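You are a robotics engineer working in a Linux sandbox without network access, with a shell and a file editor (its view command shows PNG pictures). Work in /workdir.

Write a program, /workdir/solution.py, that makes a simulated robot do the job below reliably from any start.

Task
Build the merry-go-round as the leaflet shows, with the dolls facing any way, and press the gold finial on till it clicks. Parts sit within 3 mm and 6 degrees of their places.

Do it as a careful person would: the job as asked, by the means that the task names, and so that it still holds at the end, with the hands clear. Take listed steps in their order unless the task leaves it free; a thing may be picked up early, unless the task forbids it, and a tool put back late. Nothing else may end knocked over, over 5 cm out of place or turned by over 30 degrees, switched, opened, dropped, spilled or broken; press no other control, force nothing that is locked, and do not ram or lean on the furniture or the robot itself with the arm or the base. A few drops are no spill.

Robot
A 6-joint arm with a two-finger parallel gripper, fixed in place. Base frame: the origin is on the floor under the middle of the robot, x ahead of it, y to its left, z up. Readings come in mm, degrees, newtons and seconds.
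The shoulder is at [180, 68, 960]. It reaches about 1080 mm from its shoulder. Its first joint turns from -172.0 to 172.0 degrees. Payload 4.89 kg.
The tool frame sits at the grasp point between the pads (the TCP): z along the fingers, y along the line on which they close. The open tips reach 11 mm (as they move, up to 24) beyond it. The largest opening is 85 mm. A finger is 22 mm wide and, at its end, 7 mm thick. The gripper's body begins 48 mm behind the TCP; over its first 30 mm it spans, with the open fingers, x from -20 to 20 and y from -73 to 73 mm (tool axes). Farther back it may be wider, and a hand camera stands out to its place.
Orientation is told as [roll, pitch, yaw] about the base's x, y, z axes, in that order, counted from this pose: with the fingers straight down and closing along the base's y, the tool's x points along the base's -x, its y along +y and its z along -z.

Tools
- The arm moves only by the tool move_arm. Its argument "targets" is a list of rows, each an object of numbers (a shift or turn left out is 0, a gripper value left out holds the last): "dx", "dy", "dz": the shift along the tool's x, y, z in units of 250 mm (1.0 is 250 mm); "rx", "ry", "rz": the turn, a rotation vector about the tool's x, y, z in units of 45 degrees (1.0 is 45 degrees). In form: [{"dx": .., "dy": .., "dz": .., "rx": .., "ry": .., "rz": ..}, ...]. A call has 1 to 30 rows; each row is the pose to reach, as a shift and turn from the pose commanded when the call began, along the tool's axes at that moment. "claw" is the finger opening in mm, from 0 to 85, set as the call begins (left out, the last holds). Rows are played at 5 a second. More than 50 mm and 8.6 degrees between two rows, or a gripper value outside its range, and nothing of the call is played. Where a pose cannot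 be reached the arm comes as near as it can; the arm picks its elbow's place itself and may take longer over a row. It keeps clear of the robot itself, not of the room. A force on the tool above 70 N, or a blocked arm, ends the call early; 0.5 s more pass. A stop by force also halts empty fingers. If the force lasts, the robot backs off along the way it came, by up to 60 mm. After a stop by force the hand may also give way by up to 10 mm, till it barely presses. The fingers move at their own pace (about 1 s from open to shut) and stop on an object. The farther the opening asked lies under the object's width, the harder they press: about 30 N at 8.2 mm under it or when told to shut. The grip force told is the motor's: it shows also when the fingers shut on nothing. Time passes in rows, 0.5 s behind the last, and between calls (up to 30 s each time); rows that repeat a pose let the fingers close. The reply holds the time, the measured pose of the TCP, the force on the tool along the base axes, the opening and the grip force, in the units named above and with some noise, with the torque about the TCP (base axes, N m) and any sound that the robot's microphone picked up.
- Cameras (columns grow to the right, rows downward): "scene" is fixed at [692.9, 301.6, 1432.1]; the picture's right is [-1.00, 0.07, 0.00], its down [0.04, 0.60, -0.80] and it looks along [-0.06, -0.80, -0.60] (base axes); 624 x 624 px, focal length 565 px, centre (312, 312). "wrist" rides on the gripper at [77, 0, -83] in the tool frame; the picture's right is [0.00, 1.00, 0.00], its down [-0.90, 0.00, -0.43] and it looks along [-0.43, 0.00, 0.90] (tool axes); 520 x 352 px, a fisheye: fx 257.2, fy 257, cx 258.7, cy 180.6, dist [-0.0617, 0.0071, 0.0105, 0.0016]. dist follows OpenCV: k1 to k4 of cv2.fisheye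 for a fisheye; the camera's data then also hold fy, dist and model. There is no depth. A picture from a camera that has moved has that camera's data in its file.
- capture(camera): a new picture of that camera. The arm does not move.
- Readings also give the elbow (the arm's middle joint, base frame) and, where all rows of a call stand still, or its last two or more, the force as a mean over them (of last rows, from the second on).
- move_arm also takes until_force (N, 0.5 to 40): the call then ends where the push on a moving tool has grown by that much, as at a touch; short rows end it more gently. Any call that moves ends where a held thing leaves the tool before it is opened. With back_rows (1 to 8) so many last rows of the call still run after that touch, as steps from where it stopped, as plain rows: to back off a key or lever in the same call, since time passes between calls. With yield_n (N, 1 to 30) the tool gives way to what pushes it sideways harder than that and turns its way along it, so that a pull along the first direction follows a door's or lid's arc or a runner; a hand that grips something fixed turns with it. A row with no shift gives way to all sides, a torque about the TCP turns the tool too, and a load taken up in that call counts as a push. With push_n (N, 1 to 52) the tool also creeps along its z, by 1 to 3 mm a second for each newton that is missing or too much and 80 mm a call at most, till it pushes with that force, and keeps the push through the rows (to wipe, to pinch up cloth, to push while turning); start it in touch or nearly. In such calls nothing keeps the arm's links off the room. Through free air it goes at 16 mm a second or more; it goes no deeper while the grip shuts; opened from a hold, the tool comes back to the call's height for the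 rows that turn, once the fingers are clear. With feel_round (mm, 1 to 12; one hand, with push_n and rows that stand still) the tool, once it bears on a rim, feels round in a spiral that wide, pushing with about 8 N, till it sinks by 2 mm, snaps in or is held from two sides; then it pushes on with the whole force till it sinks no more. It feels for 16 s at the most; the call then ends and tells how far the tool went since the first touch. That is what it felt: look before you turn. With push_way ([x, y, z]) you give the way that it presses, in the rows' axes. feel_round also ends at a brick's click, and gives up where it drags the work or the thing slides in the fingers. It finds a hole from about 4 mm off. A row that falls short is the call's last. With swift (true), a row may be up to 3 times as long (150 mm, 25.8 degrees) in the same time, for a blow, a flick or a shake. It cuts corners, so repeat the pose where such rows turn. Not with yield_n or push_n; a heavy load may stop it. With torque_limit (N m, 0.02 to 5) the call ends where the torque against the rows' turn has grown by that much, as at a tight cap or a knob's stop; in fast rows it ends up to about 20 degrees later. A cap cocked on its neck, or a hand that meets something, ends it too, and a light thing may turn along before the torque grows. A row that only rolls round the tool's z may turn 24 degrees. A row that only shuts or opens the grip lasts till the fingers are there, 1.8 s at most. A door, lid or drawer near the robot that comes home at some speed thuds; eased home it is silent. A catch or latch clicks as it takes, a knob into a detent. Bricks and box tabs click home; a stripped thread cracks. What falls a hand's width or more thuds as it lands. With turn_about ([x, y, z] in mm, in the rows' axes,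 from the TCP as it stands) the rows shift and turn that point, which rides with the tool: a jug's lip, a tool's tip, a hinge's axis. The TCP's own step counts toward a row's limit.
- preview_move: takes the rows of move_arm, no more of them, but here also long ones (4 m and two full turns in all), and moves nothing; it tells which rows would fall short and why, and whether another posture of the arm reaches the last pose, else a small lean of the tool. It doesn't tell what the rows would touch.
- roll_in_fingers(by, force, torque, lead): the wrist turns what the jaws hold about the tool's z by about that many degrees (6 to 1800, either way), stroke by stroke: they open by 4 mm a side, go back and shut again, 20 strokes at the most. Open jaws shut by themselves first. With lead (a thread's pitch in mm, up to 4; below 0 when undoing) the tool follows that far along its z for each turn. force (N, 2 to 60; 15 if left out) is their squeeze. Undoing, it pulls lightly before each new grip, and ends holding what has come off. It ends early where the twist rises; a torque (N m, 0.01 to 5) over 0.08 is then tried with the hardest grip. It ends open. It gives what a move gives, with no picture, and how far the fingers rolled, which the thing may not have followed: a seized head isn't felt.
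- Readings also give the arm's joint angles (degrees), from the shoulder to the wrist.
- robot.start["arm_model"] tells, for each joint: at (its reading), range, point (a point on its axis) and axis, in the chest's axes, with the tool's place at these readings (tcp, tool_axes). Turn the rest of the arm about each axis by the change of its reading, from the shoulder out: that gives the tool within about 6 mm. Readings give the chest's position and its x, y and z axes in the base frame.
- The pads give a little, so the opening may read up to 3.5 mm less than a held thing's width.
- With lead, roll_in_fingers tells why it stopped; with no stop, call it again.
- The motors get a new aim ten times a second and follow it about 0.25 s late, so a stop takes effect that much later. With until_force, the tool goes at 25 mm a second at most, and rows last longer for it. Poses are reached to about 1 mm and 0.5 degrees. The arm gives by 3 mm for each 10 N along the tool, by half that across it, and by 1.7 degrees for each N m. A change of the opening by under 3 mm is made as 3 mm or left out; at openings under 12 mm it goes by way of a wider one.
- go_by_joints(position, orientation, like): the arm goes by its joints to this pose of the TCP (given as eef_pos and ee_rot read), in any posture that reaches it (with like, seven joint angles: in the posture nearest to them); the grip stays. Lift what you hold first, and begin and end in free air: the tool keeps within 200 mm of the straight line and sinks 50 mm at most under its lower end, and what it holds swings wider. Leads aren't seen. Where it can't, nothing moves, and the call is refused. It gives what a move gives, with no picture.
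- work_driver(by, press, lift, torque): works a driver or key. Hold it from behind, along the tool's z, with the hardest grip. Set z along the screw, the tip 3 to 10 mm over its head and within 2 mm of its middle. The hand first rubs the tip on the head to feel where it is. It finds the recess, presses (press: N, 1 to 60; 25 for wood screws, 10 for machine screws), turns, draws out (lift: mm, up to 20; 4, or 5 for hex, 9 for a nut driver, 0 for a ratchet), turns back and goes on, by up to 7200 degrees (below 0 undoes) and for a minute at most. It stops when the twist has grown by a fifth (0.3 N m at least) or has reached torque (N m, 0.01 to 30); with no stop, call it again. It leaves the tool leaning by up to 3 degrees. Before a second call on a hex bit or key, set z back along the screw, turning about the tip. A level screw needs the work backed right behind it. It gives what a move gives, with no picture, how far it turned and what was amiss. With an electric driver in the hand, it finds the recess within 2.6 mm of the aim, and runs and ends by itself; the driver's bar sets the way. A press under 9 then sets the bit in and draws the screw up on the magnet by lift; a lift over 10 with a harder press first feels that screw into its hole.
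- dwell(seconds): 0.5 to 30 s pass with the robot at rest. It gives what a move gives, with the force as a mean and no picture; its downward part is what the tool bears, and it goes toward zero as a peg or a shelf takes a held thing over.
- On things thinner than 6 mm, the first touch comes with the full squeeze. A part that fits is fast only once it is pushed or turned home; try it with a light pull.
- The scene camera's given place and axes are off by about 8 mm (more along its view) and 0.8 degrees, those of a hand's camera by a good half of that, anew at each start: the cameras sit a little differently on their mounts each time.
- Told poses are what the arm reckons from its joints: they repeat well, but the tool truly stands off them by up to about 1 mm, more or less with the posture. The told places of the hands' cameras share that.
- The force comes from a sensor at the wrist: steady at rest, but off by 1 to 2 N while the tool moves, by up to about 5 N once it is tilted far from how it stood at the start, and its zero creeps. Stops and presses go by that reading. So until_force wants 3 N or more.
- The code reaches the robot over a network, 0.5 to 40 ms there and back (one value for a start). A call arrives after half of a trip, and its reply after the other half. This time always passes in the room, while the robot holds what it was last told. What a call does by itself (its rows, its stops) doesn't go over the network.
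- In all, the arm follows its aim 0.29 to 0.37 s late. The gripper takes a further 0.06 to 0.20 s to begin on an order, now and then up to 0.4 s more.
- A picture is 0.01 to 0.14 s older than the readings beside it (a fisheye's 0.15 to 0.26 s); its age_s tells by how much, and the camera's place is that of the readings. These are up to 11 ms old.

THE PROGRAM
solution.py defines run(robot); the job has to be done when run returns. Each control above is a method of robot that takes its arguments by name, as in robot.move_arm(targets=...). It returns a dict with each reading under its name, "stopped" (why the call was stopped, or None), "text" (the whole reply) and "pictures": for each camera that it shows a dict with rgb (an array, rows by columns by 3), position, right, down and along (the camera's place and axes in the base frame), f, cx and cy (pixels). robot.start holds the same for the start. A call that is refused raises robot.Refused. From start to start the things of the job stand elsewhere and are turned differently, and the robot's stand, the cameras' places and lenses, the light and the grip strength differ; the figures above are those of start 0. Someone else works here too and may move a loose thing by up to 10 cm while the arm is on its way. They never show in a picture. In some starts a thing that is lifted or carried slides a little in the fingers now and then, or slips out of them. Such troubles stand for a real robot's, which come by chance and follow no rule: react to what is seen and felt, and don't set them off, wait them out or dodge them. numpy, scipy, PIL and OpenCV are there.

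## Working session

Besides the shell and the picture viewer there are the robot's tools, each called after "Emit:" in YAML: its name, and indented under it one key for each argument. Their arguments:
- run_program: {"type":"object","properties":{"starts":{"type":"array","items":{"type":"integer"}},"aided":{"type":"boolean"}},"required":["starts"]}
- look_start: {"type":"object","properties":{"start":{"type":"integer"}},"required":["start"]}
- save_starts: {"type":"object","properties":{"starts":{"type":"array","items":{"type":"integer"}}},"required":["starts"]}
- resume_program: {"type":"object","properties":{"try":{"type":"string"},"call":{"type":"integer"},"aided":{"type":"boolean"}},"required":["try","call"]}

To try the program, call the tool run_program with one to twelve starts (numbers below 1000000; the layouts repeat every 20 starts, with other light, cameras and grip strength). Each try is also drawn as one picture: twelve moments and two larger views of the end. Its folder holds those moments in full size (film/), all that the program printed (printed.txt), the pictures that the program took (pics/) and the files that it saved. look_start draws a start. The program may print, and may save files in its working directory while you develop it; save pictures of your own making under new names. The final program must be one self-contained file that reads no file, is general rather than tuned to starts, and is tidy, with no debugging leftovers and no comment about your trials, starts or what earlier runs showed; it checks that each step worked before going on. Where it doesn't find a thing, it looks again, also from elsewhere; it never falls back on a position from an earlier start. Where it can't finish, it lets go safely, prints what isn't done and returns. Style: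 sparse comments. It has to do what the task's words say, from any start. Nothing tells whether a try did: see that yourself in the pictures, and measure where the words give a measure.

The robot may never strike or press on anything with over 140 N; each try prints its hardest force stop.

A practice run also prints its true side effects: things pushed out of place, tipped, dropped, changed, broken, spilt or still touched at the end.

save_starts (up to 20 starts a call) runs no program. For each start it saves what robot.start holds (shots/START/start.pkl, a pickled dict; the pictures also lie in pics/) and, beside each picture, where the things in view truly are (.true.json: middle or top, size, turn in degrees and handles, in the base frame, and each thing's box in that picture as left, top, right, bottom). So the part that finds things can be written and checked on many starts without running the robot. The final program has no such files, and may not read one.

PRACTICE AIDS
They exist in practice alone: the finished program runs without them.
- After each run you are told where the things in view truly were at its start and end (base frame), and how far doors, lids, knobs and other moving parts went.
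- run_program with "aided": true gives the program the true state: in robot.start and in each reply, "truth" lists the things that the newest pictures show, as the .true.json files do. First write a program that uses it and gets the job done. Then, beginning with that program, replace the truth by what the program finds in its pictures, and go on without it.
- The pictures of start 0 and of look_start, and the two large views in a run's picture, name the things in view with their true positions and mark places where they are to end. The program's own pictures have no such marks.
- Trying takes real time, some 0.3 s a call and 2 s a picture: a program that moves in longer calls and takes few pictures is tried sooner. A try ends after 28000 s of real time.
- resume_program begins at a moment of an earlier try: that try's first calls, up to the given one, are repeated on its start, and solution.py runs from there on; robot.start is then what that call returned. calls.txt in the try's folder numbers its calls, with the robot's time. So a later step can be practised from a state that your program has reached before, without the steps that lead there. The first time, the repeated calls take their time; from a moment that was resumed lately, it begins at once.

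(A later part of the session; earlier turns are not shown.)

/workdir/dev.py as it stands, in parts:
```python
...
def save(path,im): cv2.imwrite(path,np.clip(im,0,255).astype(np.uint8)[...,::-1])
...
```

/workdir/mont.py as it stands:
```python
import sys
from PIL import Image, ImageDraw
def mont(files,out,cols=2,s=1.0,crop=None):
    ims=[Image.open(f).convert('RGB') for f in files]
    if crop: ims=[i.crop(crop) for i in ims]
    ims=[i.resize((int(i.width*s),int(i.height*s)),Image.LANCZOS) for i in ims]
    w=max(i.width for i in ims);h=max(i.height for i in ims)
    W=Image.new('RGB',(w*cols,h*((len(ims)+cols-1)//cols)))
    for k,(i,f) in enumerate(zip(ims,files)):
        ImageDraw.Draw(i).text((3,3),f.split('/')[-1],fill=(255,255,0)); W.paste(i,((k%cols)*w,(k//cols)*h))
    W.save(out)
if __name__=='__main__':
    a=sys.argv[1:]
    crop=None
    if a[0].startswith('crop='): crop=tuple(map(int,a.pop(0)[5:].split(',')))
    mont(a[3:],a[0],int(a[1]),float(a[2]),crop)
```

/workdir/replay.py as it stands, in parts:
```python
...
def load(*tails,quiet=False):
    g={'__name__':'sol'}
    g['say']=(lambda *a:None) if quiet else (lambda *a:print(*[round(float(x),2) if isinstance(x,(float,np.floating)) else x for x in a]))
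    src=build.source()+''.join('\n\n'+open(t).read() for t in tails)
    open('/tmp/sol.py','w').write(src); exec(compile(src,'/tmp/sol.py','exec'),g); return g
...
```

```bash
cd /workdir && sed -n 1660,2025p solution.py
```

```text
# ---------------------------------------------------------------- the job

@dataclass(frozen=True)
class Seat:
    """A part's place: its foot's height when home and where it meets the axle or hole.

    The hand may stop short of home by drop; push is the force that counts as a touch at the entry.
    """
    kind: str
    foot: float
    entry: float = AXLE_TOP
    drop: float = 0.0
    radius: float = 0.0
    angle: float = 0.0
    push: float = 4.0


RIDERS = (("red tub", "yellow doll", 0), ("red tub", "yellow doll", 180), ("blue tub", "green doll", 90), ("blue tub", "green doll", 270))
SEATS = ([Seat("ring", 18), Seat("deck", 26), Seat("column", 58)]
         + [Seat(tub, 36, 42, 0, SEAT_CIRCLE, angle) for tub, _, angle in RIDERS]
         + [Seat(doll, 41, 58, 5.5, SEAT_CIRCLE, angle) for _, doll, angle in RIDERS]
         + [Seat("pole", 30, 42, 0, POLE_CIRCLE, angle) for angle in (135, 45, 225, 315)]
         + [Seat("canopy", 107), Seat("collar", 157), Seat("finial", 167, drop=7, push=9)])
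PECKS = [0 * UP] + [0.38 * np.sqrt(i) * heading(137.5 * i) for i in range(27)]


class Job(Handler):
    """Builds the toy seat by seat."""

    def __init__(self, robot):
        super().__init__(robot)
        self.done, self.setbacks, self.centre, self.turn, self.pressed = [], Counter(), None, 0.0, False

    def pending(self):
        return [seat for seat in SEATS if seat not in self.done or (seat.kind == "finial" and not self.pressed)]

    def home(self, seat, above=0.0):
        return Part(seat.kind, self.centre + seat.radius * heading(self.turn + seat.angle) + UP * (seat.foot + above), rot(UP * self.turn), 1.0,
                    sunk=seat.entry - seat.foot if seat.radius and not above else 0.0)

    def goals(self, seat):
        return turned(self.home(seat, seat.drop + 0.01), SHAPES[seat.kind].period or 10)

    def rebuild(self):
        self.built = [Part("plinth", self.centre, np.eye(3), 1.0)] + [self.home(seat) for seat in self.done]

    def settle(self, seat):
        self.done.append(seat)
        self.rebuild()

    def spin_of(self, deck, views):
        """How far the deck seems to have spun: by the colours of its riders or, without any, by its holes."""
        riders = [part for part in self.built if part.kind.endswith(("tub", "doll"))]
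        if not riders:
            return wrap(bearing(read_turn(deck, views).R[:, 0]) - self.turn)
        spins = np.arange(-180.0, 180, 2)
        merit = -np.abs(spins) / 300
        for part in riders:
            rim = part.world(np.array([0.8 * part.shape.radius * heading(angle) + 21 * UP for angle in range(0, 360, 30)]))
            points = deck.p * [1, 1, 0] + (rim - self.centre * [1, 1, 0]) @ rot(spins[:, None] * UP).transpose(0, 2, 1)
            merit += votes(views, part.shape.colour, points)[0].mean(1)
        return spins[merit.argmax()]

    def sight_toy(self, views, shifts=(0 * UP,), reaches=(8, 5, 3, 2, 2)):
        """Measures where the toy stands and how its deck is turned; tells whether the views show it."""
        def fitted(shift, spin=0.0):
            R = rot(UP * spin)
            toy = [part.carried(self.centre + shift - R @ self.centre, R) for part in self.built]
            body = [part for part in toy if part.shape.radius > 30][-1]
            others = toy + ([self.held.carried(*views[0].tool)] if self.held else [])
            return refine(body, views, around(body, (8, 8, 0.5), (0.15, 0.15, 6)), reaches, others)

        fit = max(map(fitted, shifts), key=lambda fit: fit.score)
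        spin = self.spin_of(fit, views) if fit.kind == "deck" and len(views) > 1 else 0.0
        if abs(spin) > 6:
            fit = max(fit, fitted((fit.p - self.centre) * [1, 1, 0], spin), key=lambda fit: fit.score)
        if fit.score < CONVINCING:
            return False
        self.centre = np.r_[fit.p[:2], self.board.z]
        if fit.kind == "deck":
            self.turn = bearing(fit.R[:, 0])
        self.rebuild()
        return True

    def find_toy(self):
        """Looks at the toy from several sides, also where it has been pushed; gives the views."""
        views = self.look_round(self.centre + UP * 50, distance=290)
        if not self.sight_toy(views):
            grid = [np.array([x, y, 0.0]) for x in range(-100, 101, 20) for y in range(-100, 101, 20)]
            self.sight_toy(views[:1], grid, (14, 8, 4))
            if not self.sight_toy(views):
                raise Trouble("the toy is not to be seen")
        return views

    def sits(self, seat, views):
        """Whether the views show a part at home."""
        home = self.home(seat, seat.drop if seat.kind == "finial" and not self.pressed else 0.0)
        fit = refine(home, views, around(home, (0.6, 0.6, 0.6), (0.4, 0.4, 3)), (3, 2, 2), self.built)
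        if fit.score < SURE:
            fit = refine(home, views, around(home, (2, 2, 2), (1.5, 1.5, 8)), (6, 4, 3, 2), self.built)
        return fit.score > 0.25 and np.linalg.norm(fit.middle - home.middle) < 3.5 and angle_between(fit.axis, UP) < 8

    def candidates(self, kind):
        """The loose parts of a kind, the sure ones if there are any, the nearest first."""
        parts = [part for part in self.loose if part.kind == kind and part.score > CONVINCING]
        return sorted([part for part in parts if part.score > SURE] or parts, key=lambda part: apart(part.p, self.arm.chain.points[0]))

    def choose(self, seat):
        """The part to take next with its planner and grip, and whether that grip serves for the seat."""
        plan = self.planner(self.goals(seat), HOLDS[seat.kind].leans)
        for examined in (False, True):
            if not any(part.score > SURE for part in self.candidates(seat.kind)):
                self.search(seat.kind, next((part.middle for part in self.loose if part.kind == seat.kind), None))
            parts, options = self.candidates(seat.kind), []
            if not parts:
                self.illusions = []
                self.setbacks[seat] += 2
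                raise Trouble("it is not to be found")
            for part in parts:
                # A tub on its side is stood up first, so that its opening is seen before it goes in.
                grip = None if part.kind.endswith("tub") and part.stance == "lying" else plan(part)
                options += [(part, plan, grip, True)] if grip else []
                if grip and grip.cost < 16:
                    break
            if options:
                return min(options, key=lambda option: option[2].cost)
            if not examined:
                self.examine(parts[0])
        for part in itertools.chain(parts, itertools.chain.from_iterable(self.in_the_way(part, plan) for part in parts)):
            way = self.way_to_shift(part)
            if way:
                return (part, *way, False)
        self.doubt(parts[0])
        raise Trouble("the hand cannot get at it")

    def take(self, seat):
        for _ in range(8):
            part, plan, grip, serves = self.choose(seat)
            if self.grasp(part, plan, grip):
                if serves and self.place_for(self.goals(seat)):
                    return
                self.set_down()
        raise Trouble("it could not be taken")

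    def line_up(self, held, foot, turn, rises):
        """Brings the held part upright over a point, correcting for the joints' friction while it sinks through the rises."""
        arm, period = self.arm, held.shape.period
        for i, rise in enumerate(rises):
            now = held.carried(*arm.pose)
            error = foot + UP * rise - now.p
            twist = turn_of(swing(now.axis, UP)) + UP * (wrap(turn - bearing(now.R[:, 0]), period) if period else 0)
            if i > 1 and np.linalg.norm(error[:2]) < 0.2 and np.linalg.norm(twist) < 0.4:
                break
            gain = 0.8 if i else 1.0
            R = rot(gain * twist)
            pose = (now.p + error * [gain, gain, 1] + R @ (arm.aim[0] - now.p), R @ arm.aim[1])
            arm.go(arm.line(*pose, step=6) + [pose])

    def sink(self, held, seat):
        """Lowers the held part till it touches; gives its foot's height over the board."""
        arm = self.arm
        end = seat.foot + seat.drop if seat.radius and seat.drop else seat.foot - 5
        stages = ((max(seat.entry - 22, end), dict(step=1.3, until_force=seat.push)),
                  (seat.foot + 10, dict(step=5, until_force=10, yield_n=2.5)), (end, dict(step=1.5, until_force=5)))
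        for level, options in stages:
            way = held.carried(*arm.pose).p[2] - self.board.z - level
            if way > 1.5 and arm.shift(-UP * way, **options):
                break
        if not self.holding():
            raise Trouble("it is no longer in the fingers")
        return held.carried(*arm.pose).p[2] - self.board.z

    def insert(self, seat):
        """Carries the held part to its seat and lowers it home; gives its pose in the tool."""
        arm = self.arm
        for _ in range(3):
            place = self.place_for(self.goals(seat))
            if not place:
                raise Trouble("it sits askew in the fingers")
            self.travel((place[0] + UP * (seat.entry + 15 - seat.foot - seat.drop), place[1]))
            view, home, before = self.look(), self.home(seat), self.held
            self.sight_held(view)
            if seat.kind not in ("deck", "canopy") and not self.sight_toy([view]) and seat.radius:
                raise Trouble("the deck is not where it was")
            if apart(home.p, self.home(seat).p) < 4 and angle_between(before.axis, self.held.axis) < 3 and np.linalg.norm(before.p - self.held.p) < 4:
                break
        else:
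            raise Trouble("it and its seat do not keep still")
        held = self.held.carried(*view.tool).within(*arm.pose)
        spot, height, misses = self.home(seat).p * [1, 1, 0], seat.entry, 0
        while misses < len(PECKS):
            self.line_up(held, spot + PECKS[misses] + UP * (self.board.z + height), self.turn, (8, 6.5, 5.2, 4, 3))
            reached = self.sink(held, seat)
            if reached < seat.foot - 4.2:
                raise Trouble("it met nothing where its seat should be")
            # A part that has slid in the fingers comes home early, each time at the same height.
            early = reached < min(seat.foot + 6.8, seat.entry - 6.5) and abs(reached + 1 - height) < 1
            if reached <= seat.foot + seat.drop + 1.8 or early:
                return held
            if reached < height - 5:
                spot, misses = held.carried(*arm.pose).p * [1, 1, 0], 0
            height, misses = min(reached + 1, seat.entry + 6), misses + 1
        raise Trouble("it does not go home")

    def askew(self):
        return wrap(self.board.yaw - self.turn, 180)

    def square_deck(self):
        """Turns the deck back along the board, as far as there is room, by the part that has just gone into it."""
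        arm, (p, R), error = self.arm, self.arm.aim, self.askew()
        if abs(error) > 1.2:
            turns = [rot(UP * error * share) for share in np.linspace(0, 1, 3 + int(abs(error)))[1:]]
            poses = [(self.centre + turn @ (p - self.centre), turn @ R) for turn in turns]
            free = self.way_test(arm.gap, self.posts(self.built))
            poses = poses[:5] + list(itertools.takewhile(lambda pose: free([pose, (pose[0] + UP * 60, pose[1])]), poses[5:]))
            arm.play(poses, until_force=8)
            self.turn += wrap(yaw_of(arm.pose[1]) - yaw_of(R))

    def clicked(self):
        return "snap" in self.arm.heard or "click" in self.arm.heard

    def press_in_grip(self, held, seat):
        arm = self.arm
        for _ in range(6):
            if self.clicked() or held.carried(*arm.pose).p[2] < self.board.z + seat.foot - 3:
                break
            arm.shift(-UP * 3, step=1.0, until_force=25)
        self.pressed = self.clicked()

    def press_from_above(self, seat):
        """Presses on the finial's point with the end of one shut finger."""
        arm, R = self.arm, attitude(yaw_of(self.arm.aim[1]))
        top = self.home(seat).at(SHAPES[seat.kind].height)
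        self.travel((top + R[:, 1] * 3.5 + UP * (tip_reach(0) + 25), R), claw=0)
        arm.set_claw(0)
        met = arm.shift(-UP * 42, step=1.0, until_force=34)
        self.pressed = self.clicked() or (met and -5 < arm.pose[0][2] - tip_reach(0) - top[2] < 0.5)
        arm.shift(UP * 50, step=15)
        if not self.pressed:
            raise Trouble("it did not click")

    def fill(self, seat):
        arm = self.arm
        self.take(seat)
        arm.heard = ""
        held = self.insert(seat)
        if seat.radius and not seat.drop:
            self.square_deck()
        if seat.kind == "finial":
            self.press_in_grip(held, seat)
        self.settle(seat)
        self.release(max(AXLE_TOP + 20 - seat.foot, 60))
        if self.room_at(arm.aim) > 6:
            arm.set_claw(85)
        views = [self.look()]
        if not (self.sight_toy(views) and self.sits(seat, views)):
            self.inspect([seat], self.find_toy())

    def inspect(self, seats, views):
        """Checks these seats in views of the toy; a part that is not at home is searched for and counts as loose again."""
        empty = [seat for seat in seats if not self.sits(seat, views) and not self.sits(seat, self.look_round(self.home(seat).middle, 2))]
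        for seat in empty:
            self.done.remove(seat)
        self.rebuild()
        self.take_stock(views, self.centre, 220)
        for seat in empty:
            if self.missing()[seat.kind] > 0:
                self.search(seat.kind, self.centre)
            self.loose = [part for part in self.loose if part.kind != seat.kind or part.stance != "upright"
                          or np.linalg.norm(part.middle - self.home(seat).middle) > 3.5]
            if self.missing()[seat.kind] > 0:
                print(f"The {seat.kind} was felt to go home and is seen nowhere else.")
                self.loose = [part for part in self.loose if part.kind != seat.kind or part.score > SURE]
                self.settle(seat)

    def check_deck(self):
        """Inspects all that the canopy will cover; a deck that has spun is to be turned back by setting a pole anew."""
        self.inspect(self.in_view(), self.find_toy())
        poles = [seat for seat in self.done if seat.kind == "pole" and self.setbacks[seat] < 3]
        if poles and abs(self.askew()) > 4 and self.pending()[0].kind == "canopy":
            seat = min(poles, key=lambda seat: self.setbacks[seat])
            self.done.remove(seat)
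            self.rebuild()
            self.loose.append(self.home(seat))

    def in_view(self):
        """The filled seats that a look at the toy can show."""
        kinds = [seat.kind for seat in self.done]
        if "canopy" in kinds:
            return self.done[kinds.index("canopy"):]
        return [seat for seat in self.done if seat.kind != "ring" or "deck" not in kinds]

    def recover(self, seat):
        """Frees the hand after a setback and finds out how things stand."""
        arm, spot, lost = self.arm, self.arm.pose[0], None
        if self.held and self.holding():
            way = self.board.z + AXLE_TOP + 15 - self.held.carried(*arm.pose).p[2]
            if apart(spot, self.centre) < 120 and way > 0:
                arm.shift(UP * (min(way, 45) if seat.radius else way), step=5, until_force=12, yield_n=2.5)
            self.set_down()
        elif self.held:
            lost, self.held = self.held.kind, None
        near = apart(spot, self.centre) < 200
        if lost and not near:
            self.search(lost, spot)
        if near or self.missing()[seat.kind] > 0:
            views = self.find_toy()
            if self.missing()[seat.kind] > 0 and self.sits(seat, views):
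                self.settle(seat)
            self.inspect(self.in_view(), views)
        if lost and near and self.missing()[lost] > 0:
            self.search(lost, spot)

    def begin(self):
        self.survey()
        if self.missing()["plinth"]:
            self.search("plinth", None)
        plinths = [part for part in self.loose if part.kind == "plinth"]
        if not plinths:
            raise Stuck("the plinth is not to be found")
        self.loose.remove(plinths[0])
        self.centre, self.turn = np.r_[plinths[0].p[:2], self.board.z], self.board.yaw
        self.rebuild()

    def build(self):
        self.begin()
        upset = inspected = False
        while self.pending():
            seat = self.pending()[0]
            try:
                if upset:
                    self.recover(seat)
                    upset = inspected = False
                elif seat.kind == "canopy" and not inspected:
                    self.check_deck()
                    inspected = True
                else:
                    self.setbacks[seat] += 1
                    inspected = False
                    (self.press_from_above if seat in self.done else self.fill)(seat)
            except Trouble as trouble:
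                print(f"{seat.kind}: {trouble}")
                self.arm.mishaps.append(self.arm.pose)
                self.setbacks[seat] += upset
                upset = True
            if self.setbacks[seat] > 7 and seat in self.pending():
                raise Stuck(f"the {seat.kind} could not be fitted")

    def stand_clear(self):
        """Sets down what the hand holds and draws back from the table."""
        arm = self.arm
        if self.held and self.holding():
            self.set_down()
        self.held = None
        self.travel((self.board.world([0, -170, 300]), attitude(yaw_of(arm.aim[1]))))


def run(robot):
    job = Job(robot)
    try:
        job.build()
    except (Stuck, Trouble) as problem:
        print(f"Stopped: {problem}.")
    try:
        if job.board:
```

```bash
cd /workdir && ./py mont.py /tmp/m1.png 6 0.42 $(ls runs/022_start100/pics/*_wrist.png | tail -36)
```

```text
(no output)
```

View /tmp/m1.png

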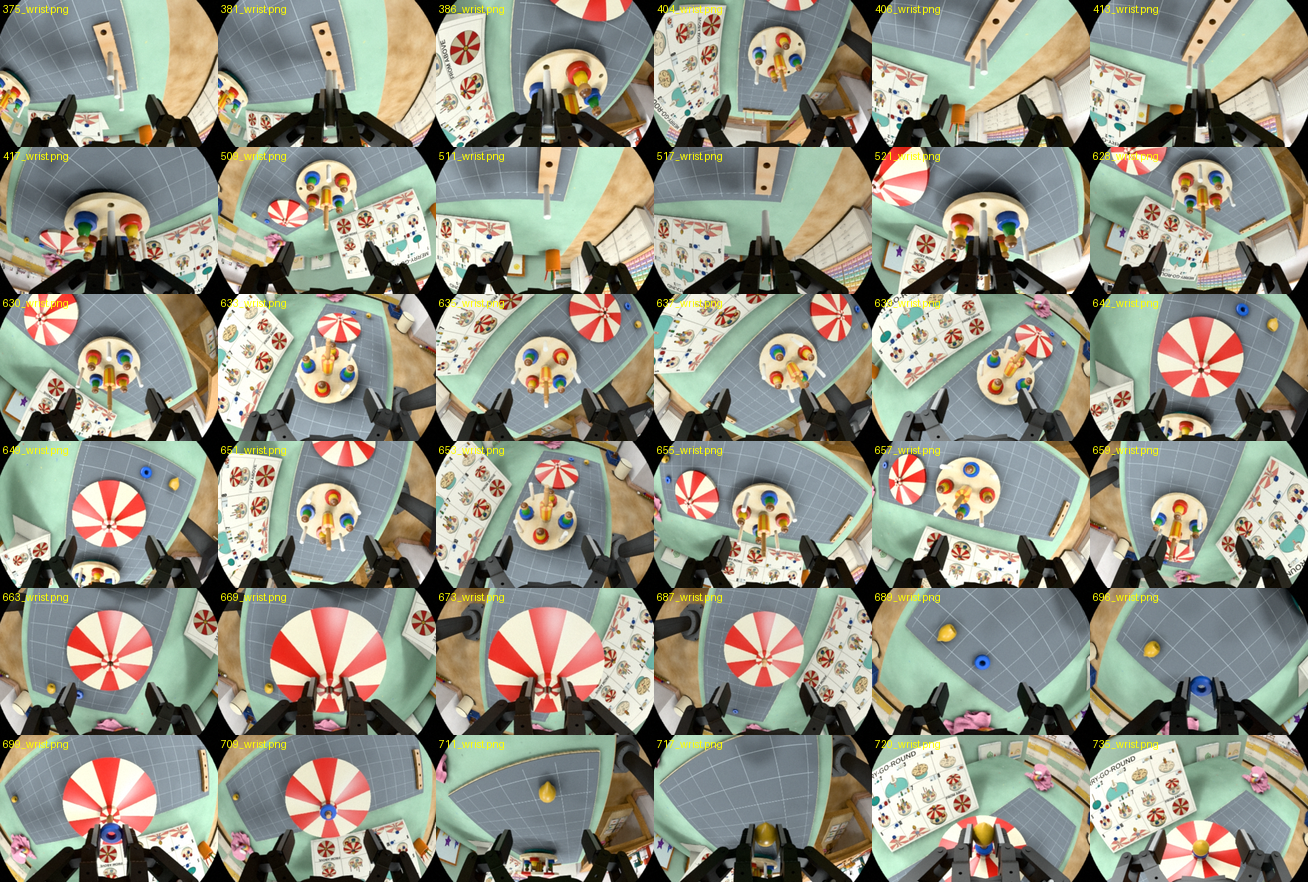

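```bash
cd /workdir && cat > pre_canopy.py <<'EOF'
import sys,glob,json,numpy as np,cv2
from PIL import Image, ImageDraw
# last hand picture in which the bare deck is in view, cropped round the toy
def proj(c,P):
    d=np.array(P)-c['position']; x,y,z=d@c['right'],d@c['down'],d@c['along']
    r=np.hypot(x,y); th=np.arctan2(r,z); k=c['dist']; t=th*(1+k[0]*th**2+k[1]*th**4+k[2]*th**6+k[3]*th**8)
    return c['cx']+c['f']*t*x/r, c['cy']+c['fy']*t*y/r
tiles=[]
for d in sys.argv[2:]:
    fs=sorted(glob.glob(d+'/pics/*_wrist.png'),key=lambda f:int(f.split('/')[-1].split('_')[0]))
    # toy's place: the tool's place over the finial at the last picture
    c=json.load(open(fs[-1][:-3]+'json')); pos=np.array(c['position']); al=np.array(c['along']); dn=np.array(c['down'])
    z=0.90*al-0.43*dn; x=-0.43*al-0.90*dn; tcp=pos-77*x+83*z
    toy=np.r_[tcp[:2],810]
    best=[]
    for f in fs[::-1]:
        c=json.load(open(f[:-3]+'json')); u,v=proj(c,toy)
        if not(90<u<430 and 70<v<250) or np.linalg.norm(toy-c['position'])<250: continue
        im=Image.open(f).convert('RGB').crop((int(u-100),int(v-100),int(u+100),int(v+100)))
        h=cv2.cvtColor(np.array(im)[50:150,50:150],cv2.COLOR_RGB2HSV)
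        red=(((h[...,0]<8)|(h[...,0]>172))&(h[...,1]>120)).mean()
        if red<0.18: best.append((f,im))
        if len(best)==2: break
    for f,im in best:
        im=im.resize((260,260),Image.LANCZOS); ImageDraw.Draw(im).text((3,3),d.split('start')[-1]+' '+f.split('/')[-1][:3],fill=(255,255,0)); tiles.append(im)
W=Image.new('RGB',(260*6,260*((len(tiles)+5)//6)))
for k,t in enumerate(tiles): W.paste(t,((k%6)*260,(k//6)*260))
W.save(sys.argv[1])
EOF
./py pre_canopy.py /tmp/m2.png runs/022_start1*
```

```text
(no output)
```

View /tmp/m2.png

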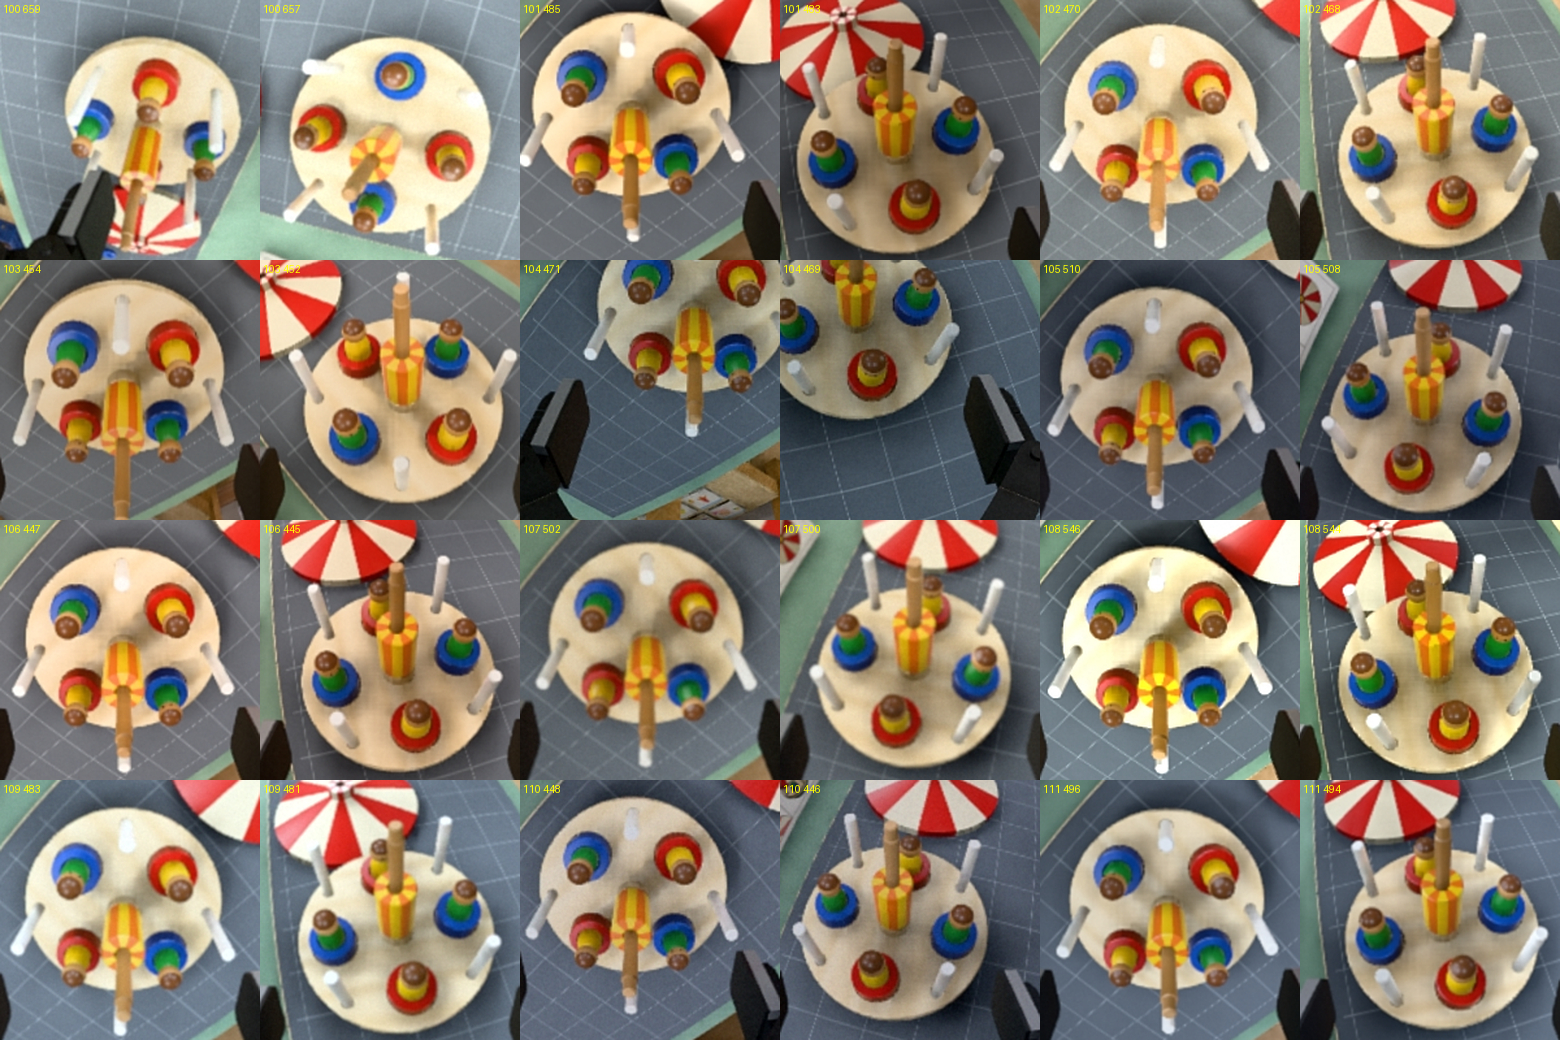

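Emit:
run_program:
  starts: [112,113,114,115,116,117,118,119]

```text
start 112: the program ran to its end; ended at 888 s after 510 calls; force stops 0; side effects: none; picture: runs/023_start112/film.png
truly, at the start (base frame, mm): bearing ring middle [135.0, -630.0, 752.0], turned -48.0 degrees; round deck middle [670.0, -282.0, 764.0], turned 122.0 degrees; striped centre column middle [29.0, -669.0, 754.0], turned -45.0 degrees; red tub middle [668.0, -27.0, 757.0], turned -79.0 degrees; yellow peg doll middle [453.0, -349.0, 776.0], turned -36.0 degrees; canopy pole middle [725.0, -159.0, 790.0], turned -135.0 degrees; blue tub middle [598.0, -152.0, 759.0], turned -135.0 degrees; green peg doll middle [328.0, -438.0, 776.0], turned -120.0 degrees; canopy pole middle [757.0, -191.0, 790.0], turned -135.0 degrees; red tub middle [547.0, -185.0, 759.0], turned -63.0 degrees; yellow peg doll middle [188.0, -554.0, 776.0], turned -135.0 degrees; canopy pole middle [788.0, -223.0, 790.0], turned -135.0 degrees; blue tub middle [491.0, -258.0, 759.0], turned -135.0 degrees; green peg doll middle [198.0, -642.0, 776.0], turned -66.0 degrees; canopy pole middle [820.0, -255.0, 790.0], turned -135.0 degrees; striped canopy middle [356.0, -617.0, 773.0], turned -49.0 degrees
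truly, at the end (base frame, mm): round deck middle [495.0, -474.0, 790.0], turned 135.0 degrees; yellow peg doll middle [456.0, -513.0, 817.0], turned -54.0 degrees; blue tub middle [456.0, -434.0, 795.0], turned 110.0 degrees; canopy pole middle [495.0, -550.0, 820.0], turned 10.0 degrees; red tub middle [456.0, -513.0, 795.0], turned -97.0 degrees; canopy pole middle [495.0, -398.0, 820.0], turned 170.0 degrees; blue tub middle [535.0, -514.0, 795.0], turned -39.0 degrees; green peg doll middle [456.0, -434.0, 817.0], turned -48.0 degrees; canopy pole middle [419.0, -474.0, 820.0], turned -59.0 degrees; striped canopy middle [495.0, -474.0, 880.0], turned -15.0 degrees; blue collar middle [495.0, -474.0, 910.0], turned 122.0 degrees; gold finial middle [495.0, -474.0, 933.0], turned -132.0 degrees; grey project board middle [463.0, -442.0, 752.0], turned -135.0 degrees; merry-go-round plinth middle [495.0, -474.0, 837.0], turned -135.0 degrees
ring: a move was stopped in row 9: the held thing left the tool; the commanded pose is now the measured one
canopy: a move was stopped in row 4: the held thing left the tool; the commanded pose is now the measured one
The merry-go-round is built.

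start 113: the program ran to its end; ended at 927 s after 547 calls; force stops 0; side effects: none; picture: runs/023_start113/film.png
truly, at the start (base frame, mm): bearing ring middle [344.0, -871.0, 752.0], turned 136.0 degrees; round deck middle [687.0, -375.0, 764.0], turned 48.0 degrees; striped centre column middle [220.0, -794.0, 776.0], turned -17.0 degrees; red tub middle [746.0, -105.0, 757.0], turned 154.0 degrees; yellow peg doll middle [380.0, -449.0, 776.0], turned 19.0 degrees; canopy pole middle [760.0, -195.0, 790.0], turned -135.0 degrees; blue tub middle [655.0, -202.0, 759.0], turned 20.0 degrees; green peg doll middle [596.0, -593.0, 776.0], turned 17.0 degrees; canopy pole middle [792.0, -226.0, 790.0], turned -135.0 degrees; red tub middle [613.0, -255.0, 759.0], turned -112.0 degrees; yellow peg doll middle [310.0, -552.0, 776.0], turned 87.0 degrees; canopy pole middle [824.0, -258.0, 790.0], turned -135.0 degrees; blue tub middle [525.0, -344.0, 759.0], turned -13.0 degrees; green peg doll middle [141.0, -720.0, 776.0], turned 141.0 degrees; canopy pole middle [856.0, -290.0, 790.0], turned -135.0 degrees; striped canopy middle [371.0, -682.0, 773.0], turned -135.0 degrees
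truly, at the end (base frame, mm): round deck middle [531.0, -509.0, 790.0], turned 46.0 degrees; red tub middle [570.0, -469.0, 795.0], turned 120.0 degrees; canopy pole middle [607.0, -508.0, 820.0], turned 119.0 degrees; blue tub middle [490.0, -471.0, 795.0], turned -92.0 degrees; green peg doll middle [491.0, -471.0, 817.0], turned -112.0 degrees; yellow peg doll middle [569.0, -469.0, 817.0], turned -92.0 degrees; canopy pole middle [529.0, -434.0, 820.0], turned 171.0 degrees; canopy pole middle [454.0, -511.0, 820.0], turned -58.0 degrees; striped canopy middle [531.0, -510.0, 880.0], turned -134.0 degrees; blue collar middle [530.0, -510.0, 910.0], turned -88.0 degrees; gold finial middle [530.0, -509.0, 933.0], turned -109.0 degrees; grey project board middle [498.0, -477.0, 752.0], turned -135.0 degrees; merry-go-round plinth middle [530.0, -509.0, 837.0], turned -135.0 degrees
The merry-go-round is built.

start 114: the program ran to its end; ended at 1080 s after 510 calls; force stops 0; side effects: none; picture: runs/023_start114/film.png
truly, at the start (base frame, mm): bearing ring middle [449.0, -831.0, 752.0], turned -135.0 degrees; round deck middle [821.0, -335.0, 764.0], turned 44.0 degrees; striped centre column middle [335.0, -841.0, 754.0], turned -48.0 degrees; red tub middle [1075.0, -295.0, 756.0], turned -93.0 degrees; yellow peg doll middle [528.0, -449.0, 776.0], turned -151.0 degrees; canopy pole middle [902.0, -195.0, 790.0], turned -135.0 degrees; blue tub middle [788.0, -183.0, 759.0], turned 48.0 degrees; green peg doll middle [574.0, -375.0, 776.0], turned 158.0 degrees; canopy pole middle [933.0, -226.0, 790.0], turned -135.0 degrees; red tub middle [921.0, -417.0, 759.0], turned -41.0 degrees; yellow peg doll middle [703.0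, -614.0, 776.0], turned -30.0 degrees; canopy pole middle [965.0, -258.0, 790.0], turned -135.0 degrees; blue tub middle [668.0, -294.0, 759.0], turned -135.0 degrees; green peg doll middle [276.0, -623.0, 776.0], turned -17.0 degrees; canopy pole middle [997.0, -290.0, 790.0], turned -135.0 degrees; striped canopy middle [512.0, -642.0, 773.0], turned 59.0 degrees
truly, at the end (base frame, mm): round deck middle [672.0, -509.0, 790.0], turned 46.0 degrees; blue tub middle [631.0, -471.0, 795.0], turned 54.0 degrees; canopy pole middle [671.0, -433.0, 820.0], turned 171.0 degrees; red tub middle [633.0, -550.0, 795.0], turned 35.0 degrees; canopy pole middle [595.0, -511.0, 820.0], turned -88.0 degrees; striped canopy middle [671.0, -509.0, 880.0], turned 48.0 degrees; blue collar middle [359.0, -714.0, 753.0], turned -37.0 degrees; gold finial middle [332.0, -759.0, 761.0], turned 23.0 degrees; grey project board middle [640.0, -477.0, 752.0], turned -135.0 degrees; merry-go-round plinth middle [671.0, -509.0, 837.0], turned -135.0 degrees
canopy: it is no longer in the fingers
canopy: the toy is not to be seen
canopy: the toy is not to be seen
canopy: the toy is not to be seen
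canopy: the toy is not to be seen
canopy: the toy is not to be seen
canopy: the toy is not to be seen
canopy: the toy is not to be seen
Stopped: the canopy could not be fitted.
Not done: canopy, collar, finial.

start 115: the program ran to its end; ended at 821 s after 512 calls; force stops 0; side effects: none; picture: runs/023_start115/film.png
truly, at the start (base frame, mm): bearing ring middle [115.0, -569.0, 752.0], turned 63.0 degrees; round deck middle [677.0, -312.0, 764.0], turned 49.0 degrees; striped centre column middle [342.0, -773.0, 776.0], turned -143.0 degrees; red tub middle [699.0, -18.0, 759.0], turned -46.0 degrees; yellow peg doll middle [325.0, -456.0, 776.0], turned 41.0 degrees; canopy pole middle [760.0, -124.0, 790.0], turned -135.0 degrees; blue tub middle [660.0, -137.0, 759.0], turned -115.0 degrees; green peg doll middle [514.0, -575.0, 776.0], turned -26.0 degrees; canopy pole middle [792.0, -156.0, 790.0], turned -135.0 degrees; red tub middle [580.0, -170.0, 759.0], turned -135.0 degrees; yellow peg doll middle [279.0, -473.0, 776.0], turned -72.0 degrees; canopy pole middle [824.0, -187.0, 790.0], turned -135.0 degrees; blue tub middle [506.0, -268.0, 759.0], turned 170.0 degrees; green peg doll middle [224.0, -723.0, 776.0], turned 132.0 degrees; canopy pole middle [856.0, -219.0, 790.0], turned -135.0 degrees; striped canopy middle [371.0, -612.0, 773.0], turned -135.0 degrees
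truly, at the end (base frame, mm): round deck middle [531.0, -439.0, 790.0], turned 45.0 degrees; blue tub middle [492.0, -399.0, 795.0], turned -151.0 degrees; canopy pole middle [531.0, -515.0, 820.0], turned -178.0 degrees; red tub middle [492.0, -478.0, 795.0], turned 140.0 degrees; yellow peg doll middle [492.0, -478.0, 817.0], turned -70.0 degrees; canopy pole middle [455.0, -438.0, 820.0], turned -59.0 degrees; striped canopy middle [530.0, -439.0, 880.0], turned -135.0 degrees; blue collar middle [531.0, -438.0, 910.0], turned 180.0 degrees; gold finial middle [530.0, -438.0, 933.0], turned 164.0 degrees; grey project board middle [499.0, -407.0, 752.0], turned -135.0 degrees
The merry-go-round is built.

start 116: the program ran to its end; ended at 982 s after 610 calls; force stops 0; side effects: none; picture: runs/023_start116/film.png
truly, at the start (base frame, mm): bearing ring middle [210.0, -725.0, 752.0], turned -137.0 degrees; round deck middle [667.0, -217.0, 764.0], turned 58.0 degrees; striped centre column middle [136.0, -700.0, 754.0], turned 136.0 degrees; red tub middle [798.0, -85.0, 757.0], turned -33.0 degrees; yellow peg doll middle [431.0, -267.0, 776.0], turned -138.0 degrees; canopy pole middle [725.0, -88.0, 790.0], turned -135.0 degrees; blue tub middle [598.0, -81.0, 759.0], turned -135.0 degrees; green peg doll middle [323.0, -383.0, 776.0], turned -86.0 degrees; canopy pole middle [757.0, -120.0, 790.0], turned -135.0 degrees; red tub middle [544.0, -134.0, 759.0], turned -135.0 degrees; yellow peg doll middle [188.0, -484.0, 776.0], turned -135.0 degrees; canopy pole middle [788.0, -152.0, 790.0], turned -135.0 degrees; blue tub middle [491.0, -187.0, 759.0], turned -135.0 degrees; green peg doll middle [83.0, -556.0, 776.0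], turned -130.0 degrees; canopy pole middle [820.0, -184.0, 790.0], turned -135.0 degrees; striped canopy middle [381.0, -551.0, 773.0], turned -139.0 degrees
truly, at the end (base frame, mm): round deck middle [495.0, -402.0, 790.0], turned 45.0 degrees; red tub middle [534.0, -362.0, 795.0], turned -75.0 degrees; canopy pole middle [571.0, -402.0, 820.0], turned 80.0 degrees; yellow peg doll middle [535.0, -362.0, 817.0], turned -38.0 degrees; canopy pole middle [494.0, -326.0, 820.0], turned 170.0 degrees; blue tub middle [455.0, -362.0, 795.0], turned 100.0 degrees; green peg doll middle [454.0, -362.0, 817.0], turned -43.0 degrees; striped canopy middle [494.0, -402.0, 880.0], turned -135.0 degrees; blue collar middle [494.0, -403.0, 910.0], turned -137.0 degrees; gold finial middle [494.0, -403.0, 933.0], turned -120.0 degrees; grey project board middle [463.0, -371.0, 752.0], turned -135.0 degrees; merry-go-round plinth middle [494.0, -403.0, 837.0], turned -135.0 degrees
blue tub: the fingers did not close on it
pole: it has slid in the fingers
The merry-go-round is built.

start 117: the program ran to its end; ended at 817 s after 472 calls; force stops 0; side effects: none; picture: runs/023_start117/film.png
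truly, at the start (base frame, mm): bearing ring middle [347.0, -817.0, 752.0], turned 158.0 degrees; round deck middle [792.0, -406.0, 764.0], turned -79.0 degrees; striped centre column middle [199.0, -714.0, 776.0], turned 155.0 degrees; red tub middle [925.0, -213.0, 757.0], turned 24.0 degrees; yellow peg doll middle [435.0, -555.0, 776.0], turned 136.0 degrees; canopy pole middle [866.0, -230.0, 790.0], turned -135.0 degrees; blue tub middle [748.0, -198.0, 759.0], turned 149.0 degrees; green peg doll middle [374.0, -633.0, 776.0], turned -20.0 degrees; canopy pole middle [898.0, -262.0, 790.0], turned -135.0 degrees; red tub middle [686.0, -276.0, 759.0], turned -135.0 degrees; yellow peg doll middle [447.0, -506.0, 776.0], turned -139.0 degrees; canopy pole middle [930.0, -294.0, 790.0], turned -135.0 degrees; blue tub middle [528.0, -482.0, 759.0], turned -74.0 degrees; green peg doll middle [314.0, -687.0, 776.0], turned -161.0 degrees; canopy pole middle [962.0, -325.0, 790.0], turned -135.0 degrees; striped canopy middle [491.0, -712.0, 773.0], turned -141.0 degrees
truly, at the end (base frame, mm): round deck middle [637.0, -545.0, 790.0], turned -45.0 degrees; blue tub middle [597.0, -505.0, 795.0], turned 155.0 degrees; canopy pole middle [636.0, -621.0, 820.0], turned -20.0 degrees; red tub middle [597.0, -584.0, 795.0], turned -161.0 degrees; yellow peg doll middle [596.0, -584.0, 817.0], turned -156.0 degrees; canopy pole middle [637.0, -468.0, 820.0], turned 170.0 degrees; green peg doll middle [597.0, -505.0, 817.0], turned -134.0 degrees; canopy pole middle [560.0, -544.0, 820.0], turned -80.0 degrees; striped canopy middle [636.0, -545.0, 880.0], turned -135.0 degrees; blue collar middle [637.0, -544.0, 910.0], turned -172.0 degrees; gold finial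 middle [636.0, -544.0, 933.0], turned -121.0 degrees; grey project board middle [604.0, -513.0, 752.0], turned -135.0 degrees; merry-go-round plinth middle [636.0, -544.0, 837.0], turned -135.0 degrees
red tub: it has slid in the fingers
The merry-go-round is built.

start 118: the program ran to its end; ended at 923 s after 539 calls; force stops 0; side effects: none; picture: runs/023_start118/film.png
truly, at the start (base frame, mm): bearing ring middle [272.0, -866.0, 752.0], turned -135.0 degrees; round deck middle [665.0, -389.0, 764.0], turned -135.0 degrees; striped centre column middle [117.0, -634.0, 776.0], turned -74.0 degrees; red tub middle [828.0, -262.0, 758.0], turned 91.0 degrees; yellow peg doll middle [315.0, -547.0, 776.0], turned -100.0 degrees; canopy pole middle [725.0, -230.0, 790.0], turned -135.0 degrees; blue tub middle [620.0, -216.0, 759.0], turned 54.0 degrees; green peg doll middle [428.0, -418.0, 776.0], turned -95.0 degrees; canopy pole middle [757.0, -262.0, 790.0], turned -135.0 degrees; red tub middle [573.0, -287.0, 759.0], turned -163.0 degrees; yellow peg doll middle [337.0, -504.0, 776.0], turned -152.0 degrees; canopy pole middle [788.0, -294.0, 790.0], turned -135.0 degrees; blue tub middle [469.0, -352.0, 759.0], turned 30.0 degrees; green peg doll middle [208.0, -840.0, 776.0], turned 141.0 degrees; canopy pole middle [820.0, -325.0, 790.0], turned -135.0 degrees; striped canopy middle [336.0, -718.0, 773.0], turned -135.0 degrees
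truly, at the end (base frame, mm): round deck middle [495.0, -543.0, 790.0], turned -135.0 degrees; red tub middle [535.0, -503.0, 795.0], turned 63.0 degrees; blue tub middle [456.0, -504.0, 795.0], turned 59.0 degrees; canopy pole middle [495.0, -467.0, 820.0], turned 170.0 degrees; striped canopy middle [495.0, -544.0, 880.0], turned -135.0 degrees; blue collar middle [495.0, -544.0, 910.0], turned -120.0 degrees; gold finial middle [495.0, -543.0, 933.0], turned -140.0 degrees; grey project board middle [463.0, -513.0, 752.0], turned -135.0 degrees
The merry-go-round is built.

start 119: the program ran to its end; ended at 861 s after 517 calls; force stops 0; side effects: none; picture: runs/023_start119/film.png
truly, at the start (base frame, mm): bearing ring middle [339.0, -774.0, 752.0], turned 3.0 degrees; round deck middle [700.0, -283.0, 764.0], turned -135.0 degrees; striped centre column middle [194.0, -561.0, 776.0], turned 79.0 degrees; red tub middle [675.0, -25.0, 759.0], turned -162.0 degrees; yellow peg doll middle [368.0, -368.0, 776.0], turned -52.0 degrees; canopy pole middle [760.0, -124.0, 790.0], turned -135.0 degrees; blue tub middle [633.0, -117.0, 759.0], turned -135.0 degrees; green peg doll middle [362.0, -420.0, 776.0], turned 10.0 degrees; canopy pole middle [792.0, -156.0, 790.0], turned -135.0 degrees; red tub middle [566.0, -199.0, 759.0], turned -105.0 degrees; yellow peg doll middle [310.0, -471.0, 776.0], turned -160.0 degrees; canopy pole middle [824.0, -187.0, 790.0], turned -135.0 degrees; blue tub middle [422.0, -344.0, 759.0], turned -1.0 degrees; green peg doll middle [103.0, -572.0, 776.0], turned -162.0 degrees; canopy pole middle [856.0, -219.0, 790.0], turned -135.0 degrees; striped canopy middle [371.0, -612.0, 773.0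], turned -135.0 degrees
truly, at the end (base frame, mm): round deck middle [531.0, -439.0, 790.0], turned -136.0 degrees; yellow peg doll middle [491.0, -478.0, 817.0], turned -48.0 degrees; blue tub middle [492.0, -399.0, 795.0], turned 49.0 degrees; red tub middle [491.0, -478.0, 795.0], turned -130.0 degrees; canopy pole middle [454.0, -438.0, 820.0], turned -60.0 degrees; striped canopy middle [531.0, -439.0, 880.0], turned -136.0 degrees; blue collar middle [530.0, -439.0, 910.0], turned 28.0 degrees; gold finial middle [530.0, -439.0, 933.0], turned -1.0 degrees; grey project board middle [499.0, -407.0, 752.0], turned -135.0 degrees
ring: it has slid in the fingers
The merry-go-round is built.
```

```bash
cd /workdir && for s in 102 105 108; do echo "== $s"; cat runs/022_start$s/printed.txt; done; sed -n 1552,1660p solution.py
```

```text
== 102
blue tub: the fingers did not close on it
The merry-go-round is built.
== 105
column: it has slid in the fingers
blue tub: the fingers did not close on it
blue tub: a move was stopped in row 9: the held thing left the tool; the commanded pose is now the measured one
The merry-go-round is built.
== 108
blue tub: the fingers did not close on it
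The merry-go-round is built.
        return []

    def holding(self):
        return abs(self.arm.gap + 0.8 - 2 * HOLDS[self.held.kind].radius) < 3.2

    def grasp(self, part, plan, grip):
        """Looks at a part from close by and lifts it; tells whether it did."""
        arm = self.arm
        hover = (grip.pose[0] + UP * LIFT, grip.pose[1])
        self.travel(hover, claw=85 if self.room_at(hover) > 6 else grip.opening)
        view = self.look()
        self.take_stock([view], part.middle, wanted=part.kind)
        near = [seen for seen in self.loose if seen.kind == part.kind and seen.score > CONVINCING and apart(seen.middle, part.middle) < 15]
        if not near:
            if self.missing()[part.kind] > 0:
                self.search(part.kind, part.middle)
            return False
        part = near[0]
        if part.stance == "upright":
            part.R = swing(part.axis, UP * np.sign(part.axis[2])) @ part.R
        grip = plan(part)
        if not grip or np.linalg.norm(turn_of(grip.pose[1] @ hover[1].T)) > 32:
            return False
        as_seen = Part(part.kind, *view.tool).within(*arm.pose)
        self.travel((grip.pose[0] + UP * LIFT, grip.pose[1]), claw=grip.opening)
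        pose = (grip.pose[0] - (arm.pose[0] - arm.aim[0]), grip.pose[1])
        stopped = arm.play(arm.line(*pose, step=5) + [pose], until_force=8)
        if not stopped:
            arm.set_claw(2 * HOLDS[part.kind].radius - 9)
            tool = as_seen.carried(*arm.pose)
            held = grip.held.carried(*grip.pose).within(tool.p, tool.R)
            self.held = self.gripped = replace(held, p=held.p * [1, 0, 1], R=swing(held.axis, held.axis * [1, 0, 1]) @ held.R)
        if stopped or not self.holding():
            self.held = None
            self.doubt(part)
            arm.set_claw(grip.opening)
            arm.shift(UP * LIFT, step=15)
            raise Trouble("the hand met something on its way down" if stopped else "the fingers did not close on it")
        self.loose.remove(part)
        self.downs, self.rack_full = [], self.rack_full and not part.sunk
        self.lift(straight=part.sunk > 0)
        self.sight_held(self.look())
        return True

    def lift(self, straight):
        """Lifts the part just gripped; beside the board's edge it rises on a slant, away from the table's edge."""
        arm, (p, R) = self.arm, self.arm.aim
        local = self.board.local(p)[:2]
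        inward = self.board.axes[:, :2] @ np.clip(np.clip(local, 100 - BOARD_HALF, BOARD_HALF - [100, 0]) - local, -90, 90)
        free = self.way_test(arm.gap, self.posts())
        for share in (0.0,) if straight else (1.0, 0.6, 0.0):
            slant = [(p + UP * (24 + (LIFT - 24) * t) + inward * share * t, R) for t in np.arange(1, 5) / 4]
            if not share or free(slant):
                return arm.go(arm.line(p + UP * 24, step=8) + slant + slant[-1:])

    def sight_held(self, view):
        """Measures the part in the fingers; a small one that has slid is to be gripped anew."""
        if not self.holding():
            raise Trouble("it is no longer in the fingers")
        down = unit(-view.tool[1][2] * [1, 0, 1])
        self.downs += [down] * all(angle_between(down, earlier) > 20 for earlier in self.downs)
        fits = [fit_held(self.gripped, view)]
        if fits[0][0] < 0.65:
            farthest = 24 if fits[0][1].score < CONVINCING and self.gripped.shape.height > 40 else 8
            slid = [fit_held(guess, view, 0.18) for down in self.downs for guess in slides_of(self.gripped, down, farthest)]
            fits += [fit for fit in slid if fit[1].score > SURE]
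        merit, self.held = max(fits, key=lambda fit: fit[0])
        if self.held.kind == "column" and self.held.stance == "lying":
            self.held = read_turn(self.held.carried(*view.tool), [view]).within(*view.tool)
        if merit > fits[0][0]:
            self.gripped = self.held
            self.slides[self.held.kind] += 1
            if self.held.shape.radius < 30 and self.slides[self.held.kind] < 3:
                raise Trouble("it has slid in the fingers")

    def place_for(self, goals):
        """The handiest tool pose that brings the held part into one of the goals, or None."""
        held = self.held if self.held.shape.period and goals[0].stance != "lying" else squared(self.held)
        roll = self.arm.chain.solve([self.arm.aim])[0][0, 5]
        for slack in (0.0, 2.5):
            places = places_for(self.arm.chain, held, goals, self.posts(), self.board, slack)
            if places:
                return min(places, key=lambda place: place.cost + self.arm.dislike(place.pose) + abs(place.roll - roll) / 60).pose
        return None

    def release(self, rise):
        arm = self.arm
        arm.set_claw(2 * HOLDS[self.held.kind].radius + 7)
        self.held = None
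        arm.go(arm.line(arm.aim[0] + UP * min(rise, arm.chain.ceiling(arm.aim) - arm.aim[0][2]), step=15))

    def set_down(self):
        """Sets the held part down on a free piece of the board."""
        arm = self.arm
        for above in (0.0, 4.0, 10.0, 20.0):
            for goals in self.resting_poses(self.held.carried(*arm.pose)):
                place = self.place_for([replace(goal, p=goal.p + UP * above) for goal in goals])
                if place:
                    self.travel((place[0] + UP * 40, place[1]))
                    if not arm.shift(-UP * 30, step=5, until_force=6):
                        arm.shift(-UP * 16, step=1.5, until_force=4)
                    if not self.holding():
                        raise Trouble("it is no longer in the fingers")
                    part = replace(self.held.carried(*arm.pose), score=1.0, stance=goals[0].stance)
                    self.loose.append(self.ground().settle(part))
                    return self.release(LIFT)
        raise Stuck(f"there is no place to set the {self.held.kind} down")
```

```bash
cd /workdir && ls runs/023_start114/pics/*_wrist.png | tail -42 | head -18 | tr '\n' ' '; ./py mont.py /tmp/m1.png 4 0.62 $(ls runs/023_start114/pics/*_wrist.png | tail -30 | head -12); grep -n "" runs/023_start114/calls.txt | sed -n '425,470p' | cut -c1-160
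```

```text
runs/023_start114/pics/400_wrist.png runs/023_start114/pics/412_wrist.png runs/023_start114/pics/415_wrist.png runs/023_start114/pics/421_wrist.png runs/023_start114/pics/425_wrist.png runs/023_start114/pics/438_wrist.png runs/023_start114/pics/440_wrist.png runs/023_start114/pics/446_wrist.png runs/023_start114/pics/450_wrist.png runs/023_start114/pics/463_wrist.png runs/023_start114/pics/465_wrist.png runs/023_start114/pics/471_wrist.png runs/023_start114/pics/475_wrist.png runs/023_start114/pics/488_wrist.png runs/023_start114/pics/490_wrist.png runs/023_start114/pics/492_wrist.png runs/023_start114/pics/494_wrist.png runs/023_start114/pics/496_wrist.png 425:425 753.6 s move_arm
426:426 756.0 s move_arm
427:427 756.0 s capture
428:428 757.5 s move_arm
429:429 758.6 s move_arm
430:430 759.6 s move_arm
431:431 760.6 s move_arm
432:432 761.7 s move_arm
433:433 765.5 s move_arm
434:434 766.8 s move_arm
435:435 767.6 s move_arm
436:436 770.6 s move_arm
437:437 772.5 s move_arm
438:438 773.3 s move_arm
439:439 773.3 s capture
440:440 775.4 s move_arm
441:441 775.4 s capture
442:442 778.9 s move_arm
443:443 778.9 s capture
444:444 781.7 s move_arm
445:445 781.7 s capture
446:446 787.8 s move_arm
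447:447 787.8 s capture
448:448 789.5 s move_arm
449:449 793.3 s move_arm
450:450 795.4 s move_arm
451:451 796.2 s move_arm
452:452 798.7 s move_arm
453:453 798.7 s capture
454:454 800.5 s move_arm
455:455 802.5 s move_arm
456:456 803.8 s move_arm
457:457 803.8 s capture
458:458 806.5 s move_arm
459:459 806.5 s capture
460:460 808.1 s move_arm
461:461 809.2 s move_arm
462:462 810.2 s move_arm
463:463 811.2 s move_arm
464:464 812.3 s move_arm
465:465 816.9 s move_arm
466:466 818.5 s move_arm
467:467 819.4 s move_arm
468:468 820.8 s move_arm
469:469 820.8 s capture
470:470 823.3 s move_arm
```

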